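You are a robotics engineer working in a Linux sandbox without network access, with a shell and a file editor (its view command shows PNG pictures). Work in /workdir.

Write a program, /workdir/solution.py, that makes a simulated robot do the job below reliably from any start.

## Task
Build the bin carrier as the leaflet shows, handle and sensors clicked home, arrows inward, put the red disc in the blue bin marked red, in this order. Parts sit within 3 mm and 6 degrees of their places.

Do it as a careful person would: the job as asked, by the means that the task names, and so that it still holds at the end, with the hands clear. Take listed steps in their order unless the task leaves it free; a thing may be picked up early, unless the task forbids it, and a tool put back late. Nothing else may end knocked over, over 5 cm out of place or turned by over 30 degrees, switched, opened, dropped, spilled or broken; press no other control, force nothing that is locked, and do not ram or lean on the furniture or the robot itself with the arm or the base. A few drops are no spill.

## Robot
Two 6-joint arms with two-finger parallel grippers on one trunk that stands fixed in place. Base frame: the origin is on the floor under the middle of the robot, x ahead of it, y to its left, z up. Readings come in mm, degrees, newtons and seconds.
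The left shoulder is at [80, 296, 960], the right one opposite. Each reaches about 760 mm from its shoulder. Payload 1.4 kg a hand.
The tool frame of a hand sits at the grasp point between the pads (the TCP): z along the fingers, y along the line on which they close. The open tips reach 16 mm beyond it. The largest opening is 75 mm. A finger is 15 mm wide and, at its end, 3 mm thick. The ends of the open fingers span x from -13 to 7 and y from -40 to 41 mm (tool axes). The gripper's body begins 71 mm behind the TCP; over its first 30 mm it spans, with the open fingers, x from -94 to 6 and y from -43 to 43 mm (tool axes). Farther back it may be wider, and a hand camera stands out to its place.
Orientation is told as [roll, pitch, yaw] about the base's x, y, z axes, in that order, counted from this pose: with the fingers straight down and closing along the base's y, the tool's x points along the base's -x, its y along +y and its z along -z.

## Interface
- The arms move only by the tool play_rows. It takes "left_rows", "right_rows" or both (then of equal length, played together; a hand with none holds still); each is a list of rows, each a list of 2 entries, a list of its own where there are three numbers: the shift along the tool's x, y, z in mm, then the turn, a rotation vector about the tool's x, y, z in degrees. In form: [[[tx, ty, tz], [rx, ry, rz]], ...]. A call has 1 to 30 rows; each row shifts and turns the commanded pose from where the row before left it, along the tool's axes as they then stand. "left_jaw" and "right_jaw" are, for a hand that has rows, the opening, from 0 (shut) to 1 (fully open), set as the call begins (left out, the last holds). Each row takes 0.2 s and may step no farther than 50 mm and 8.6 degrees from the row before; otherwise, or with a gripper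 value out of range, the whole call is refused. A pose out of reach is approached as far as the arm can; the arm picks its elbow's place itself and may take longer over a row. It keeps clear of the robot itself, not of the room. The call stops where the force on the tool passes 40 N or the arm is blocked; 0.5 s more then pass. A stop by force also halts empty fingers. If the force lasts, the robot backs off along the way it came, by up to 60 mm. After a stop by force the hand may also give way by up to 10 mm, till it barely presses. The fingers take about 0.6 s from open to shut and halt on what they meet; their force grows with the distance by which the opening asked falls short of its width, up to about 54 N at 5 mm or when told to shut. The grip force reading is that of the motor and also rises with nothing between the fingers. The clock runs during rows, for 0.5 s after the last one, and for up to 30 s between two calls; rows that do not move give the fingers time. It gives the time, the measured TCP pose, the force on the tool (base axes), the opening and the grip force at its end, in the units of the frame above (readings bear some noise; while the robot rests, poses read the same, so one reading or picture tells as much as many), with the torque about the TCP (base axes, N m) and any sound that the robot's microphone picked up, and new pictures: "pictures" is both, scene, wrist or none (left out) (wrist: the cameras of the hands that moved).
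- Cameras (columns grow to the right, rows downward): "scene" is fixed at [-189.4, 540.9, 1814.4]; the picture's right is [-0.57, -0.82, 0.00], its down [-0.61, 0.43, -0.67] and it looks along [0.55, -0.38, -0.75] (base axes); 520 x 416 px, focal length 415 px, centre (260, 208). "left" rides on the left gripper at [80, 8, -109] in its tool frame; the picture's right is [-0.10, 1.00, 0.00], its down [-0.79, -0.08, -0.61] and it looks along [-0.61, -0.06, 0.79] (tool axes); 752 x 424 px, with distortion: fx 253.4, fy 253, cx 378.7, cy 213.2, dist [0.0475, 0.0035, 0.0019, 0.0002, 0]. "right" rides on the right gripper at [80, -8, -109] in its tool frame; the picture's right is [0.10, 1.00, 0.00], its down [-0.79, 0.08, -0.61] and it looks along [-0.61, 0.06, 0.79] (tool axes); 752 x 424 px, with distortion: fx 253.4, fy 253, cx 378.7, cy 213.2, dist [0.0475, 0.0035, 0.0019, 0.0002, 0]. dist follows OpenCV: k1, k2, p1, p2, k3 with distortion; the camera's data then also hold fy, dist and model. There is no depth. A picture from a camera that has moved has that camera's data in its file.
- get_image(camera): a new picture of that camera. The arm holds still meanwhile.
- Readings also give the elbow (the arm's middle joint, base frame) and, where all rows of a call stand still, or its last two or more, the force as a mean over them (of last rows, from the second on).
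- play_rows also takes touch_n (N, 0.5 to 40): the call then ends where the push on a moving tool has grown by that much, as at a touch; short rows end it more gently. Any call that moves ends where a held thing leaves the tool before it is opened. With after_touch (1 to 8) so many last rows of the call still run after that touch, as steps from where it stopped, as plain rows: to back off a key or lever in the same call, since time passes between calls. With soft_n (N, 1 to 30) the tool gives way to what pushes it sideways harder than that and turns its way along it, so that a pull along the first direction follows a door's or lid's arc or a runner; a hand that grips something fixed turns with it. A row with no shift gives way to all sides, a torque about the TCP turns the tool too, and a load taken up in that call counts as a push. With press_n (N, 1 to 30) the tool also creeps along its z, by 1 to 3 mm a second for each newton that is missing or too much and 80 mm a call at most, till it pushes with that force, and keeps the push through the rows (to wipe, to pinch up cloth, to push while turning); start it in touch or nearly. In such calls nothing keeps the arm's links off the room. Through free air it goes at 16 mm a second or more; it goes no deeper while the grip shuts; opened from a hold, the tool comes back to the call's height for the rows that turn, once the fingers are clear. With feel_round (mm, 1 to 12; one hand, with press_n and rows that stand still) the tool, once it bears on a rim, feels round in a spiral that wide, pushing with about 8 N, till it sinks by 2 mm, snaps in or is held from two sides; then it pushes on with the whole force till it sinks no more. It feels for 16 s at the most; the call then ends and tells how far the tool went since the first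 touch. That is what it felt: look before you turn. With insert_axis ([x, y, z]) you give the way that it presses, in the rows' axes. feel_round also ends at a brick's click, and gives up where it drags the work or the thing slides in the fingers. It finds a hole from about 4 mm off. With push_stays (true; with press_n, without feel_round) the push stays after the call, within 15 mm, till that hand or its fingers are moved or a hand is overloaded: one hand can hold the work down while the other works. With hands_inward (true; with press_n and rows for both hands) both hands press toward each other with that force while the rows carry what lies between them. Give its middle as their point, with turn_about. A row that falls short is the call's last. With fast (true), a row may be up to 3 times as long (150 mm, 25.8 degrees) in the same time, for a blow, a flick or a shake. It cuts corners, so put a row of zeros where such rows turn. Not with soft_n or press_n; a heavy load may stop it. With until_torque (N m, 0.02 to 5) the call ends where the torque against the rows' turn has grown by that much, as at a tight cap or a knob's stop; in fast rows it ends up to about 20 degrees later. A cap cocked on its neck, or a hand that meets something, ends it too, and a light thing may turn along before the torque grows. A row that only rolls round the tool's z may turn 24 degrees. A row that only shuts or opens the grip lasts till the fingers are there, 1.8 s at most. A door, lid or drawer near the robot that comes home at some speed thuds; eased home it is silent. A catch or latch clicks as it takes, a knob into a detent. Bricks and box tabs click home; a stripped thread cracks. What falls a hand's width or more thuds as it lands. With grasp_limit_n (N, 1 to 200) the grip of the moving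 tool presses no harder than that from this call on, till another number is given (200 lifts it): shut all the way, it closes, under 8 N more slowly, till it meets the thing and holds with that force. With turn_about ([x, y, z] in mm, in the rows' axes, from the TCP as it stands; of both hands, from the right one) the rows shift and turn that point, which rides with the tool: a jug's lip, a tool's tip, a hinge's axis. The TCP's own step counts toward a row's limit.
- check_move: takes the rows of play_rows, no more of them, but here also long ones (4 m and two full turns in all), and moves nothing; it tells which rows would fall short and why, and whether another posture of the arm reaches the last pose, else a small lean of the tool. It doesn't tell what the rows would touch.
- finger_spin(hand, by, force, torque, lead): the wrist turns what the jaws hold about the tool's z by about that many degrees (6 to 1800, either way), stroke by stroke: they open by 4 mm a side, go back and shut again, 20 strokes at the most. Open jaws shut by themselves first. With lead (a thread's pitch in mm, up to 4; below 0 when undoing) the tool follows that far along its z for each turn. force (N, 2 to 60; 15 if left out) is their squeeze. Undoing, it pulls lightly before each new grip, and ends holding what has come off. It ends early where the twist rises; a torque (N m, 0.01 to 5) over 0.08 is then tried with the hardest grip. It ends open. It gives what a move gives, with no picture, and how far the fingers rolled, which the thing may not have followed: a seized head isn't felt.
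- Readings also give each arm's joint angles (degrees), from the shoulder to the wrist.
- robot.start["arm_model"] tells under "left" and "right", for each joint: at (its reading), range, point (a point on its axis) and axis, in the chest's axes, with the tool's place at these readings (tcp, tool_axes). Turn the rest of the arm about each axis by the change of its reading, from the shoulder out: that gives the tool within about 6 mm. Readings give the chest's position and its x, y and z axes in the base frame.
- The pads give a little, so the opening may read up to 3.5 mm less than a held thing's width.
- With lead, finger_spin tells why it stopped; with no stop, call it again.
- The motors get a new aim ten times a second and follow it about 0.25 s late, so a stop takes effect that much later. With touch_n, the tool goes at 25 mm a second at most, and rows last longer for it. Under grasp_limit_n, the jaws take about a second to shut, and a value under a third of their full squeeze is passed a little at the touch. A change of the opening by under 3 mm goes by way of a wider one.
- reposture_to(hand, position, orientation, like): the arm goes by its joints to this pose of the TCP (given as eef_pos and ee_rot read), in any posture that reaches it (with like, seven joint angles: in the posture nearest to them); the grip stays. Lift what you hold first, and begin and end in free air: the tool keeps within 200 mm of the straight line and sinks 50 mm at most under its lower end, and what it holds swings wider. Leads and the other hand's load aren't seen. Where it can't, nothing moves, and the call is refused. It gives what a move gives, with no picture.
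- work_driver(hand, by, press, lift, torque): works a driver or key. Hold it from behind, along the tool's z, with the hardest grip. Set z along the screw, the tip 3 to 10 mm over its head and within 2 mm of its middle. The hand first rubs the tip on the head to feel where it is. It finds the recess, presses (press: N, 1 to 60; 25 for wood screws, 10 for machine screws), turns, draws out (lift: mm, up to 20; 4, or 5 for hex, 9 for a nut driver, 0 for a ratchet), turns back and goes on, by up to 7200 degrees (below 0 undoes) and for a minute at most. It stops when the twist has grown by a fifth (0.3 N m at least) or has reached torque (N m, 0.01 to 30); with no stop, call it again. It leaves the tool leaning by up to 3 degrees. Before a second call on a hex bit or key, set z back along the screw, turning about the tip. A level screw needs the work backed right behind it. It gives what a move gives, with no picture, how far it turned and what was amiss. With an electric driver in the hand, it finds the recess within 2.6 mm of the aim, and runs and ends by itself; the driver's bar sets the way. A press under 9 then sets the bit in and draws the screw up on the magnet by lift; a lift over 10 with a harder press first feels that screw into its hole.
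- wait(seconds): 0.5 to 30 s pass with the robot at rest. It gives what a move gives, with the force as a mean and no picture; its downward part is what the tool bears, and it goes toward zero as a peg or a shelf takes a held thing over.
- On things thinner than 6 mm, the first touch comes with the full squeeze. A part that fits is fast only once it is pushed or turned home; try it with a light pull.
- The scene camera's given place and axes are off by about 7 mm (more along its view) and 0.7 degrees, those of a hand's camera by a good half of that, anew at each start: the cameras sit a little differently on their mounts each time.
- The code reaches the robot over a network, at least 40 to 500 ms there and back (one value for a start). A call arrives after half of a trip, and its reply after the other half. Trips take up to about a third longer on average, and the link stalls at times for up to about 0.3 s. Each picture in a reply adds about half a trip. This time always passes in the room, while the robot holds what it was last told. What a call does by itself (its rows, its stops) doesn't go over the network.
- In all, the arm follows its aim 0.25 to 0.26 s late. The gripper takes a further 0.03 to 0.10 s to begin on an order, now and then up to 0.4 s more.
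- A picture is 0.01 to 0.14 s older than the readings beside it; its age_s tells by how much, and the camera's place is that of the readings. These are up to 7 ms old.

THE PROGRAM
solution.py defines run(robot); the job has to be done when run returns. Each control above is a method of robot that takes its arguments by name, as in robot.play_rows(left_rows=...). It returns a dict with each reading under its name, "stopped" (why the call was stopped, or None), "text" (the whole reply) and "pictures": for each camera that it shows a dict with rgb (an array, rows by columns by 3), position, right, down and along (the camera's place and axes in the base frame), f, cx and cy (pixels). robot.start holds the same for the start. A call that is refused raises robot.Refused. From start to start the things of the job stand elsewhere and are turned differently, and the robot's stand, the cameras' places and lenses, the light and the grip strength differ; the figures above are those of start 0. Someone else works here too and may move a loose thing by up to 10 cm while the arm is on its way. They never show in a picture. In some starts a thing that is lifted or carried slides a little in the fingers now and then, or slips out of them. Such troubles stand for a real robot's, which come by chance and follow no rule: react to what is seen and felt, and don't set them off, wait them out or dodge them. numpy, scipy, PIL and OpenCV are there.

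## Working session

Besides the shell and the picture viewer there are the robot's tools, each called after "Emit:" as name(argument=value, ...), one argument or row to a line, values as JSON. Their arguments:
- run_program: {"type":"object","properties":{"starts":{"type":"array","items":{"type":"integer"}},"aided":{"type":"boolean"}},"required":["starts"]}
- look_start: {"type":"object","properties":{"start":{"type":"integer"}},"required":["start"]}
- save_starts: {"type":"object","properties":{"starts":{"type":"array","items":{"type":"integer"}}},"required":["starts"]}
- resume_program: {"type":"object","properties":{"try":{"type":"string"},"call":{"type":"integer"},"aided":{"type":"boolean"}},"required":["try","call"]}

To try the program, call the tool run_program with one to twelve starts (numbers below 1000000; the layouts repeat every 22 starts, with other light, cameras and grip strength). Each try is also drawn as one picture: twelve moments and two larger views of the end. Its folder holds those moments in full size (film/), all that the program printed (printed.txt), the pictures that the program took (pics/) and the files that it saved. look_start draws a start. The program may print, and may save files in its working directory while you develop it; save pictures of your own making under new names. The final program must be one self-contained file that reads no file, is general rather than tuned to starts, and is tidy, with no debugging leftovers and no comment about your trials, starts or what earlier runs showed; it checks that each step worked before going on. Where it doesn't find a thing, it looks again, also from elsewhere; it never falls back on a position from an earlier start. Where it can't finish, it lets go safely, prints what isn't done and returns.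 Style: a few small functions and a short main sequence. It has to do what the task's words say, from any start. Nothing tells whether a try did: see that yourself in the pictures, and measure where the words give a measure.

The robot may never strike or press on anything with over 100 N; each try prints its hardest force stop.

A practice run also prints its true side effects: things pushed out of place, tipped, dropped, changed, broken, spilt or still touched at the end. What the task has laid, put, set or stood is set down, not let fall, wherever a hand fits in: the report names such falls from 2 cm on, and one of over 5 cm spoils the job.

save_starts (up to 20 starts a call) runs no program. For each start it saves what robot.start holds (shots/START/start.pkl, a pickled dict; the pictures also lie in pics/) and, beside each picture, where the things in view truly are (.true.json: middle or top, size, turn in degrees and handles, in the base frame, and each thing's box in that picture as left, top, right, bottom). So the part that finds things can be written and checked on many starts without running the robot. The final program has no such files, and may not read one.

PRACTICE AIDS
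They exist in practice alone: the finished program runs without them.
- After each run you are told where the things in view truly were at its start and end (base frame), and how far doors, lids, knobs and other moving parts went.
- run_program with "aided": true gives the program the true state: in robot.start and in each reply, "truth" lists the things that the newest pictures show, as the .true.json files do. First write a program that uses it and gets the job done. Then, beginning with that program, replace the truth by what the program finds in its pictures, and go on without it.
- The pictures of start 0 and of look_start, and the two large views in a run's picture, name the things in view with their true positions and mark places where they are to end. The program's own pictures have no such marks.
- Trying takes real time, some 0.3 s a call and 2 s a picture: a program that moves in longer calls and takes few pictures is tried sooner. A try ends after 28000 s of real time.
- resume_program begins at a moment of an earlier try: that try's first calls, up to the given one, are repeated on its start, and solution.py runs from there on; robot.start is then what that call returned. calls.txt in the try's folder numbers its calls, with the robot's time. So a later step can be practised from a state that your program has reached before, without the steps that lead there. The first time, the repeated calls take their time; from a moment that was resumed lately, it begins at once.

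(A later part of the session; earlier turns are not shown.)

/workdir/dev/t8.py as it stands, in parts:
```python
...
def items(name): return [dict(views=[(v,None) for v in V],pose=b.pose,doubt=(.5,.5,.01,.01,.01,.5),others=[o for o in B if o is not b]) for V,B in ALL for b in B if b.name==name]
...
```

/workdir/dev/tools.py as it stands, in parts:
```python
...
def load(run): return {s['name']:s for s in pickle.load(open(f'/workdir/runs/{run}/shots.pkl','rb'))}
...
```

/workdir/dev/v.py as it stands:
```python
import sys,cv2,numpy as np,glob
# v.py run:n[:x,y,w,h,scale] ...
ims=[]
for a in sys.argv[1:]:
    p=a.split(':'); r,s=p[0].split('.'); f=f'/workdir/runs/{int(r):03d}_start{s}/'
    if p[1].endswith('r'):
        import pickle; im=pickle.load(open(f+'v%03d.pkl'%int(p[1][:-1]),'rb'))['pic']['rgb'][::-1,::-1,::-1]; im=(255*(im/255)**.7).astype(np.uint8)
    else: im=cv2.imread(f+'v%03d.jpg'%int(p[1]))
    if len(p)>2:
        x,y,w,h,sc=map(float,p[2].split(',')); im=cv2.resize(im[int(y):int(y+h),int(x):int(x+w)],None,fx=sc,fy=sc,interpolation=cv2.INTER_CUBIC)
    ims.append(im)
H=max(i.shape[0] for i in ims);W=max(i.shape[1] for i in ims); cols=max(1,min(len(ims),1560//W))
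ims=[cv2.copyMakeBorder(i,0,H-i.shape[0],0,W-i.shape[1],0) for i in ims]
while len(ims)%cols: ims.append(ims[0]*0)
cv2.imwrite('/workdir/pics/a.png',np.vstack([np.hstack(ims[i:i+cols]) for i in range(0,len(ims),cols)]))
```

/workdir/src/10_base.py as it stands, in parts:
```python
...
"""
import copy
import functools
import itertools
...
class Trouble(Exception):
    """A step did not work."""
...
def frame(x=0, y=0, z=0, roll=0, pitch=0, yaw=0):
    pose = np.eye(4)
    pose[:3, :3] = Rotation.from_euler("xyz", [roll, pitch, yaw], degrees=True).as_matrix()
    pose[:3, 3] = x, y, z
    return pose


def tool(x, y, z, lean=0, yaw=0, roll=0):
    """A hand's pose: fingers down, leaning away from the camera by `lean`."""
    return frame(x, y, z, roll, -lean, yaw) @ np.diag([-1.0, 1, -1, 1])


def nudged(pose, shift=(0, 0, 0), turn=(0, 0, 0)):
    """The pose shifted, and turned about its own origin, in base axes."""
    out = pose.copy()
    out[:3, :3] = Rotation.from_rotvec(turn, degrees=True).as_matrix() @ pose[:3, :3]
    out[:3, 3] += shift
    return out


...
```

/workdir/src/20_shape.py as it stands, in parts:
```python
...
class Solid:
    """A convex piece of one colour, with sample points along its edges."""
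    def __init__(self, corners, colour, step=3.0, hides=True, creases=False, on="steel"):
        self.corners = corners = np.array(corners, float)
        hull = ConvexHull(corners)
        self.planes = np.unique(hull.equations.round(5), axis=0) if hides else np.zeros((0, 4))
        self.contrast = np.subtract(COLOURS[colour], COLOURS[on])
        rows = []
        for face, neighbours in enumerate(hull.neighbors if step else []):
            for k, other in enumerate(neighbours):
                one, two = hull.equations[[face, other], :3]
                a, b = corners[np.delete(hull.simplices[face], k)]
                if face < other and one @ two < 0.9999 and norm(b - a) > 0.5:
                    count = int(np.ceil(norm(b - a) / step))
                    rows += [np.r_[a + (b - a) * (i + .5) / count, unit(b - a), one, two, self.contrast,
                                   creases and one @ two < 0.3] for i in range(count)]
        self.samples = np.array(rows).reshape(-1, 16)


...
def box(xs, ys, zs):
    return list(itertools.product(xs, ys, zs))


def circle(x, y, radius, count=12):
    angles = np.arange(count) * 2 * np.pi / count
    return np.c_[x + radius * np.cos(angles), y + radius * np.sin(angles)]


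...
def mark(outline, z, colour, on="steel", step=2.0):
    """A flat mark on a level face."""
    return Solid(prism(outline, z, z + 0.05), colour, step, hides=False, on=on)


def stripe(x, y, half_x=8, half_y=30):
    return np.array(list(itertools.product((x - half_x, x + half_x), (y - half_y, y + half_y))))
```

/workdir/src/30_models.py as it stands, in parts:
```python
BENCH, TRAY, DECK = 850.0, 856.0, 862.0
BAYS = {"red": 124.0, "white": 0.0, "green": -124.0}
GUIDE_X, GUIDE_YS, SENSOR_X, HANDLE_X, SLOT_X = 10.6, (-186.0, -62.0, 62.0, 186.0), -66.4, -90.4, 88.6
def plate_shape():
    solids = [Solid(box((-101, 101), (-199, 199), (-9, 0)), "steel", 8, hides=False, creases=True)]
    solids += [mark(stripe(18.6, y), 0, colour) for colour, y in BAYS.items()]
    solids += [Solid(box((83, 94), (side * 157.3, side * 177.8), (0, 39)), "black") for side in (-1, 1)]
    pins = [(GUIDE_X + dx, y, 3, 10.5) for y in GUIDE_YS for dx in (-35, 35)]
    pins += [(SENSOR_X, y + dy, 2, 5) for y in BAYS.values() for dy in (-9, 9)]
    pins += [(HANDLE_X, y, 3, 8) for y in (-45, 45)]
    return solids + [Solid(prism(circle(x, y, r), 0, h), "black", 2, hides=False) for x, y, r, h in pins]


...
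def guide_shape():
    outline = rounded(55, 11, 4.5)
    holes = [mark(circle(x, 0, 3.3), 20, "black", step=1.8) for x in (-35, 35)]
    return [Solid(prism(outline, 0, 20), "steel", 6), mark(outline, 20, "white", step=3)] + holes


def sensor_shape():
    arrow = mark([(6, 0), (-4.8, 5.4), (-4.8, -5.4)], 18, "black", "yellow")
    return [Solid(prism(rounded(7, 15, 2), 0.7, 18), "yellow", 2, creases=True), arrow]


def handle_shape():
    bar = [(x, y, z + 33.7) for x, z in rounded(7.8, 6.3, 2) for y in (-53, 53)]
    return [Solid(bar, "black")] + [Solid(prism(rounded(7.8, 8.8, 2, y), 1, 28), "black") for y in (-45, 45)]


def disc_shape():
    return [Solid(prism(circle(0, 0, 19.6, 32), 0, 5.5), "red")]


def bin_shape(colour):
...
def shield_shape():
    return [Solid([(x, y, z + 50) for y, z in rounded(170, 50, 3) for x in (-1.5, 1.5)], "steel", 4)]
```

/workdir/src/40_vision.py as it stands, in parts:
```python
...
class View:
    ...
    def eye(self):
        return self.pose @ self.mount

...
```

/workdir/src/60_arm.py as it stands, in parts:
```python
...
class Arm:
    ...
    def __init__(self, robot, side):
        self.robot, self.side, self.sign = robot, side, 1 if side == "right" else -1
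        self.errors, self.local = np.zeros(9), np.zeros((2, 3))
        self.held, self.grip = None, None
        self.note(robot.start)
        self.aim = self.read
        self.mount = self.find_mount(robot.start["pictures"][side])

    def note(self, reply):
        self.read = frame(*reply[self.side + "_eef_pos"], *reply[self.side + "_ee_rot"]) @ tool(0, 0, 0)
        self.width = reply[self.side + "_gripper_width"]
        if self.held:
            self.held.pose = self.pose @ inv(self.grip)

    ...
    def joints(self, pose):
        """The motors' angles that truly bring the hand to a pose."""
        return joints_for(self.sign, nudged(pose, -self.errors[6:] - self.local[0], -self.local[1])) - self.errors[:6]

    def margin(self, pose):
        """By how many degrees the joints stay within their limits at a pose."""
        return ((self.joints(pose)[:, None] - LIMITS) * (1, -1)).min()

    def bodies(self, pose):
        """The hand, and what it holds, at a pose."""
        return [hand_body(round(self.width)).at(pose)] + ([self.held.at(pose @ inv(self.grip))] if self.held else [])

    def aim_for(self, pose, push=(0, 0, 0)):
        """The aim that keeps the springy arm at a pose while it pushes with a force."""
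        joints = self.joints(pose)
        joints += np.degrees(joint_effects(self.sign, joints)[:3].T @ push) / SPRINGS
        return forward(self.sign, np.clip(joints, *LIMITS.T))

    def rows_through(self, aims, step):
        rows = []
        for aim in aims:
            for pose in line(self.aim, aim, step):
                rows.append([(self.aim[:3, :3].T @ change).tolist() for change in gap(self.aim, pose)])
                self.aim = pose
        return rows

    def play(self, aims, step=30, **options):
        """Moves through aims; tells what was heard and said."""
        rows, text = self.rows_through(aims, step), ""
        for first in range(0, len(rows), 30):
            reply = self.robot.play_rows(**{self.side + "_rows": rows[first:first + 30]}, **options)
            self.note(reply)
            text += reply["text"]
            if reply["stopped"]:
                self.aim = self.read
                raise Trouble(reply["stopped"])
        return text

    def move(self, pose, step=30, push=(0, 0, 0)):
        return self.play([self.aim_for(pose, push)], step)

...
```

```bash
cd /workdir && cat > dev/t18.py <<'E'
import json,glob,numpy as np
def corners(t):
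    a=np.radians(t['yaw']);R=np.array([[np.cos(a),-np.sin(a)],[np.sin(a),np.cos(a)]])
    return np.array([(R@(np.array(t['size'][:2])*s/2))+t['centre'][:2] for s in [(1,1),(1,-1),(-1,-1),(-1,1)]])
for s in range(22):
    T={}
    for f in glob.glob(f'shots/{s}/pics/*.true.json'):
        for t in json.load(open(f))['things']:
            if 'centre' in t: T[(t['name'],tuple(t['centre']))]=t
    if not T: continue
    g=lambda n:[t for k,t in T.items() if k[0]==n]
    p=g('carrier plate')[0]; tr=g('guide parts tray')[0]; b=min(g('carrier bin'),key=lambda t:t['centre'][1]); sh=g('splash shield')[0]
    print(s,'plate',p['centre'][:2],p['yaw']+90,'tray',tr['centre'][:2],tr['yaw']+90,'ymax %.0f'%corners(tr)[:,1].max(),'bin',b['centre'][:2],b['yaw']+90,'ymin %.0f'%corners(b)[:,1].min(),'sh',sh['centre'][:2],sh['yaw']+90,[t['yaw']+90 for t in g('bin sensor')])
E
python3 dev/t18.py; python3 dev/v.py 11.9:22r 11.9:68r 11.9:80r 11.9:82r
```

```text
0 plate [512.0, -5.0] 0.0 tray [413.0, -458.0] 2.0 ymax -256 bin [435.0, 295.0] 0.0 ymin 242 sh [552.0, 432.0] 0.0 [2.0, 2.0, 2.0]
1 plate [531.0, -15.0] 4.0 tray [398.0, -451.0] -5.0 ymax -245 bin [447.0, 284.0] -2.0 ymin 229 sh [569.0, 417.0] -2.0 [-5.0, -5.0, -5.0]
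2 plate [538.0, -13.0] -4.0 tray [407.0, -442.0] -3.0 ymax -238 bin [454.0, 291.0] 6.0 ymin 232 sh [557.0, 440.0] 6.0 [-3.0, -3.0, -3.0]
3 plate [483.0, -11.0] -7.0 tray [387.0, -439.0] 1.0 ymax -238 bin [440.0, 297.0] 1.0 ymin 243 sh [557.0, 435.0] 1.0 [1.0, 1.0, 1.0]
4 plate [523.0, -13.0] 4.0 tray [386.0, -447.0] -1.0 ymax -246 bin [462.0, 294.0] 5.0 ymin 236 sh [567.0, 441.0] 5.0 [-1.0, -1.0, -1.0]
5 plate [491.0, -26.0] 0.0 tray [399.0, -466.0] 1.0 ymax -265 bin [425.0, 301.0] -2.0 ymin 246 sh [547.0, 434.0] -2.0 [1.0, 1.0, 1.0]
6 plate [457.0, -19.0] 4.0 tray [391.0, -443.0] 0.0 ymax -243 bin [470.0, 276.0] 1.0 ymin 222 sh [585.0, 416.0] 1.0 [0.0, 0.0, 0.0]
7 plate [535.0, -16.0] -2.0 tray [397.0, -447.0] -6.0 ymax -240 bin [443.0, 300.0] 0.0 ymin 248 sh [562.0, 436.0] 0.0 [-6.0, -6.0, -6.0]
8 plate [456.0, 1.0] 1.0 tray [413.0, -432.0] 2.0 ymax -230 bin [443.0, 292.0] 3.0 ymin 236 sh [553.0, 435.0] 3.0 [2.0, 2.0, 2.0]
9 plate [524.0, -6.0] -2.0 tray [414.0, -455.0] -1.0 ymax -254 bin [445.0, 281.0] 0.0 ymin 228 sh [563.0, 417.0] 0.0 [-1.0, -1.0, -1.0]
10 plate [469.0, -3.0] 2.0 tray [390.0, -434.0] 4.0 ymax -229 bin [433.0, 297.0] -1.0 ymin 243 sh [553.0, 431.0] -1.0 [4.0, 4.0, 4.0]
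11 plate [520.0, -16.0] -6.0 tray [409.0, -450.0] -4.0 ymax -245 bin [426.0, 294.0] -5.0 ymin 236 sh [555.0, 420.0] -5.0 [-4.0, -4.0, -4.0]
13 plate [451.0, -17.0] 4.0 tray [413.0, -446.0] -1.0 ymax -245 bin [470.0, 290.0] 8.0 ymin 229 sh [567.0, 441.0] 8.0 [-1.0, -1.0, -1.0]
14 plate [487.0, -13.0] -11.0 tray [390.0, -455.0] 0.0 ymax -255 bin [441.0, 291.0] 3.0 ymin 235 sh [552.0, 433.0] 3.0 [0.0, 0.0, 0.0]
15 plate [461.0, -19.0] 4.0 tray [385.0, -454.0] -2.0 ymax -252 bin [437.0, 275.0] 3.0 ymin 219 sh [549.0, 417.0] 3.0 [-2.0, -2.0, -2.0]
16 plate [471.0, -12.0] -2.0 tray [397.0, -463.0] -1.0 ymax -262 bin [450.0, 291.0] 2.0 ymin 236 sh [563.0, 433.0] 2.0 [-1.0, -1.0, -1.0]
17 plate [510.0, 1.0] 2.0 tray [410.0, -428.0] -2.0 ymax -226 bin [435.0, 294.0] -1.0 ymin 240 sh [554.0, 430.0] -1.0 [-2.0, -2.0, -2.0]
18 plate [506.0, -10.0] -8.0 tray [394.0, -461.0] 0.0 ymax -261 bin [455.0, 295.0] 2.0 ymin 240 sh [567.0, 437.0] 2.0 [0.0, 0.0, 0.0]
19 plate [460.0, -18.0] 2.0 tray [394.0, -442.0] 3.0 ymax -238 bin [434.0, 283.0] -4.0 ymin 226 sh [561.0, 411.0] -4.0 [3.0, 3.0, 3.0]
```

View /workdir/pics/a.png

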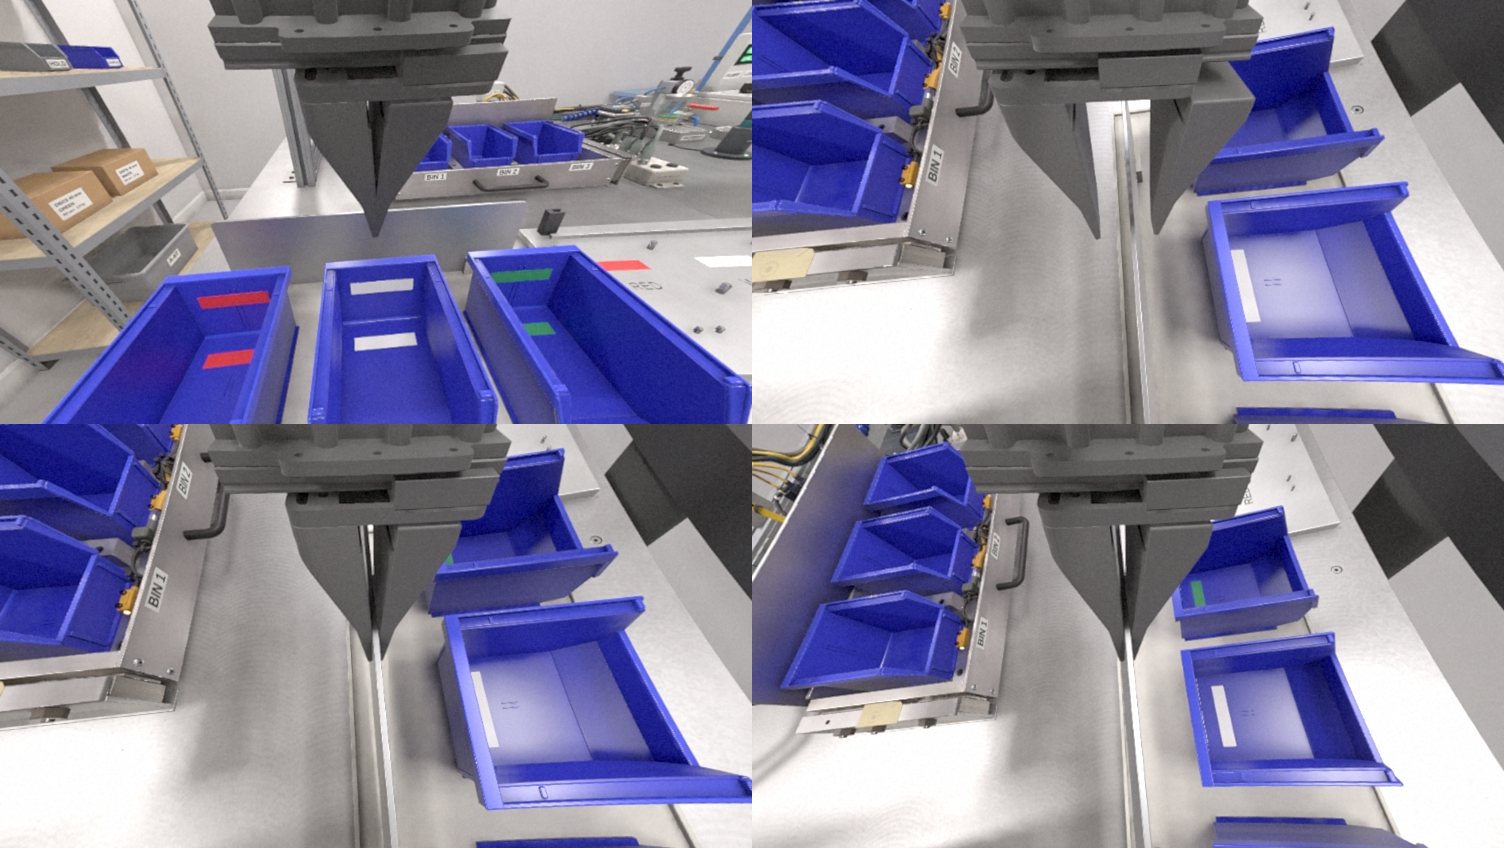

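```bash
cd /workdir && cp -r src dev/src_v1 && python3 - <<'E'
import re
def sub(f,a,b):
    s=open(f).read(); assert s.count(a)==1,(f,a,s.count(a)); open(f,'w').write(s.replace(a,b))
sub('src/10_base.py','import copy\n','import collections\nimport copy\n')
sub('src/20_shape.py','''        hull = ConvexHull(corners)
''','''        self.style, hull = (colour, step, hides, creases, on), ConvexHull(corners)
''')
sub('src/30_models.py','''    solids += [mark(stripe(18.6, y), 0''','''    solids += [Solid(box((73.3, 77.5), (-170, 170), (0, 6)), "steel", 0)]
    solids += [mark(stripe(18.6, y), 0''')
sub('src/30_models.py','(SENSOR_X, y + dy, 2, 5)','(SENSOR_X, y + dy, 2, 5.7)')
sub('src/60_arm.py','''        self.held, self.grip = None, None
''','''        self.held, self.grip, self.heard = None, None, ""
''')
sub('src/60_arm.py','''        self.width = reply[self.side + "_gripper_width"]
''','''        self.width = reply[self.side + "_gripper_width"]
        self.heard += "".join(text for text in reply["text"].splitlines() if text.startswith("heard"))
''')
sub('src/60_arm.py','''        joints = self.joints(pose)
        joints += np''','''        joints, push = self.joints(pose), np.add(push, (0, 0, self.held.weight if self.held else 0))
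        joints += np''')
sub('src/60_arm.py','''        """Moves through aims; tells what was heard and said."""
        rows, text = self.rows_through(aims, step), ""
''','''        rows = self.rows_through(aims, step)
''')
sub('src/60_arm.py','''            text += reply["text"]
''','')
sub('src/60_arm.py','''        return text
''','')
sub('src/60_arm.py','return self.play([self.aim_for','self.play([self.aim_for')
sub('src/60_arm.py','''    def bodies(self, pose):''','''    def reaching(self, pose, grip=np.eye(4)):
        """The hand's pose for a grip on a thing, with the thing tipped toward the robot as far as the reach needs."""
        for tilt in np.arange(0, 45, 0.5):
            hand = nudged(pose, turn=(0, -tilt, 0)) @ grip
            if self.margin(hand) > 0:
                return hand
        raise Trouble("out of reach")

    def bodies(self, pose):''')
E
cat > src/35_parts.py <<'E'


Grip = collections.namedtuple("Grip", "pose width")


def grips(x, y, z, width, leans, yaws=(0,)):
    return [Grip(frame(yaw=yaw) @ tool(x, y, z, lean), width) for yaw in yaws for lean in leans]


class Part(Body):
    """A thing of the job."""

    sign = None      # colour, height and flat patches by which it is spotted from above
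    level = TRAY     # the height of what it stands on at first
    grips = ()       # the hand's poses on it, the best first
    twins = (0,)     # the turns about its upright that leave it the same
    weight = 0
    entry = 0        # how far above its seat it meets its pins, slots or guides
    snaps = False

    def __init__(self, name, solids, **traits):
        super().__init__(name, solids)
        vars(self).update(traits)


PLATE = Part("plate", plate_shape(), level=DECK, sign=("green", 0, [(stripe(18.6, -124), 1), (stripe(18.6, 124), -1)]))
GUIDE = Part("guide", guide_shape(), twins=(0, 180), entry=12, grips=grips(-7, 0, 21, 22, (15, 25, 5, 33)),
             sign=("white", 20, [(stripe(0, 0, 55, 11), 1), (circle(35, 0, 3.5), -2), (circle(-35, 0, 3.5), -2)]))
SHIELD = Part("shield", shield_shape(), weight=2.7, entry=40, grips=grips(40, 0, 88, 3, [-18], [-90]), twins=(0, 180))
SENSOR = Part("sensor", sensor_shape(), entry=6, snaps=True, sign=("yellow", 12, [(stripe(0, 0, 10, 16), 1)]),
              grips=grips(-5, 0, 21, 30, (10, 20, 28), (0, 180)) + grips(-5, 0, 21, 14, (10, 25), (90, -90)))
HANDLE = Part("handle", handle_shape(), twins=(0, 180), entry=9, snaps=True,
              sign=("black", 34, [(stripe(0, 0, 10, 54), 1)]), grips=grips(-8, 0, 37, 16, (20, 10, 30), [90]))
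BINS = {colour: Part(colour + " bin", bin_shape(colour), weight=1, entry=20, sign=(colour, 51, [(stripe(56, 0), 1)]),
                     grips=grips(-10, 47.5, 70, 10, (20, 30, 10)) + grips(-10, -47.5, 70, 10, (20, 30, 10)))
        for colour in BAYS}
DISC = Part("disc", disc_shape(), level=888, twins=range(0, 360, 10), sign=("red", 4, [(circle(0, 0, 20), 1)]),
            grips=grips(-4, 0, 14.5, 40, (20, 25, 30, 10)))

JOB = ([(GUIDE, frame(GUIDE_X, y)) for y in GUIDE_YS[::-1]] + [(SHIELD, frame(SLOT_X))]
       + [(SENSOR, frame(SENSOR_X, y)) for y in BAYS.values()] + [(HANDLE, frame(HANDLE_X))]
       + [(BINS[colour], frame(GUIDE_X, BAYS[colour])) for colour in ("green", "white", "red")]
       + [(DISC, frame(GUIDE_X + 5, BAYS["red"], 4))])
E
grep -n "goal\|blue bin" -r runs/010_start1/printed.txt | head; cat runs/010_start1/printed.txt | head -20; python3 -c "
import pickle;d=pickle.load(open('shots/0/start.pkl','rb'));print(d.keys());print(d.get('text'))"; grep -v '  look' runs/011_start6/log.txt | grep -v slide | cut -c1-200;  grep -v '  look' runs/011_start9/log.txt | grep -v slide | tail -22| cut -c1-200
```

```text
dict_keys(['stopped', 'text', 'time_s', 'left_eef_pos', 'left_ee_rot', 'left_ft_force', 'left_ft_torque', 'left_gripper_width', 'left_grip_force', 'left_joint angles', 'left_elbow', 'right_eef_pos', 'right_ee_rot', 'right_ft_force', 'right_ft_torque', 'right_gripper_width', 'right_grip_force', 'right_joint angles', 'right_elbow', 'chest position', 'chest axes', 'pictures', 'arm_model'])
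time_s: 0.0
left_eef_pos: [299.2, 243.9, 884.1]
left_ee_rot: [-0.3, 0.2, 0.0]
left_ft_force: [0.9, 0.2, -0.1]
left_ft_torque: [-0.02, -0.03, -0.03]
left_gripper_width: 75.0
left_grip_force: 0.1
left_joint angles: [11.0, 7.9, 0.0, 118.6, 53.6, 89.7, 11.0]
left_elbow: [115.0, 289.1, 1221.1]
right_eef_pos: [258.9, -591.9, 884.1]
right_ee_rot: [-0.5, -0.1, -0.3]
right_ft_force: [-0.5, -0.1, 1.6]
right_ft_torque: [0.0, 0.02, 0.05]
right_gripper_width: 75.0
right_grip_force: 0.0
right_joint angles: [-50.1, 26.2, 0.0, 94.3, 59.1, 90.3, -49.9]
right_elbow: [148.1, -405.0, 1197.0]
chest position: [0.0, -0.0, 960.1]
chest axes: [[1.0, 0.0, 0.0], [0.0, 1.0, 0.0], [0.0, 0.0, 1.0]]
20 <451.9 -26.0 862.0 0.0 0.0 3.8> [0.3 0.1 0.0 1.6 4.2 0.6 -1.7 2.4 0.1] [0.2 0.3 0.1 1.2 -0.6 0.3 1.7 -2.4 0.8]
23 shield [[110 0.7] [66 0.3] [41 0.2] [47 0.3] [72 0.1] [110 0.7] [72 0.1] [109 0.7] [66 0.3]]
23 plate <452.4 -22.7 861.9 -0.0 -0.0 3.8>
23 red bin <460.9 546.4 856.0 -0.0 0.0 1.3>
23 green bin <466.9 272.3 856.0 -0.0 0.0 1.2>
23 white bin <463.8 409.5 856.2 -0.0 -0.0 1.2>
23 shield <582.2 410.4 855.2 -0.0 -0.5 2.0>
58 tilt 14
61 <582.2 410.4 855.2 -0.0 -0.5 2.0>
61 tilt 9
66 <582.2 410.4 855.2 -0.0 -0.5 2.0>
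68 <582.2 410.4 855.2 -0.0 -0.5 2.0> 5.5
68 tilt 10
69 10 [[7.0 0.6 -8.7] [-0.1 -0.2 -1.0]] [-5.5 -0.1 -4.0]
70 [[10.1 -0.3 -0.6] [-0.5 -10.8 -0.7]]
70 tilt 11
71 20 [[6.4 -1.8 -17.2] [-0.1 1.0 -1.5]] [-1.7 1.0 -4.2]
72 [[10.1 -0.3 -0.6] [-0.5 -10.8 -0.7]]
72 tilt 17
73 35 [[-8.9 -4.5 -19.0] [-0.2 5.5 -2.8]] [10.8 -1.2 -0.6]
74 [[10.1 -0.3 -0.6] [-0.5 -10.8 -0.7]]
74 tilt 15
75 60 [[-8.7 -4.9 -37.3] [-2.2 6.9 -1.4]] [-9.4 1.9 -9.7]
76 [[10.1 -0.3 -0.6] [-0.5 -10.8 -0.7]]
76 tilt 15
78 93.3 7.7
23 green bin <439.9 282.8 855.9 -0.0 0.0 -0.7>
23 white bin <440.5 420.1 856.3 -0.0 -0.0 -0.4>
23 shield <558.8 417.1 855.5 -0.0 -0.3 0.4>
65 tilt 9
68 <558.4 418.7 855.6 -0.0 -0.3 0.6>
68 tilt 3
70 <558.4 418.7 855.6 -0.0 -0.3 0.6>
72 <558.4 418.7 855.6 -0.0 -0.3 0.6> 2.7
72 tilt 5
73 10 [[-2.6 0.5 -5.3] [0.1 1.7 -0.6]] [-0.7 0.2 -0.3]
74 [[-2.5 -0.9 4.1] [0.0 -3.2 -0.8]]
74 tilt 6
75 20 [[-1.8 -1.2 -13.6] [-0.5 2.4 -0.7]] [-2.0 0.9 -2.7]
76 [[-2.5 -0.9 4.1] [0.0 -3.2 -0.8]]
76 tilt 8
77 35 [[-1.3 -2.6 -24.4] [-1.4 3.3 -0.9]] [12.3 0.4 -2.8]
78 [[-2.5 -0.9 4.1] [0.0 -3.2 -0.8]]
78 tilt 12
79 60 [[-4.1 -4.8 -35.7] [-2.5 5.6 -1.4]] [-4.4 1.7 -7.4]
80 [[-2.5 -0.9 4.1] [0.0 -3.2 -0.8]]
80 tilt 15
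82 108.2 8.0
```

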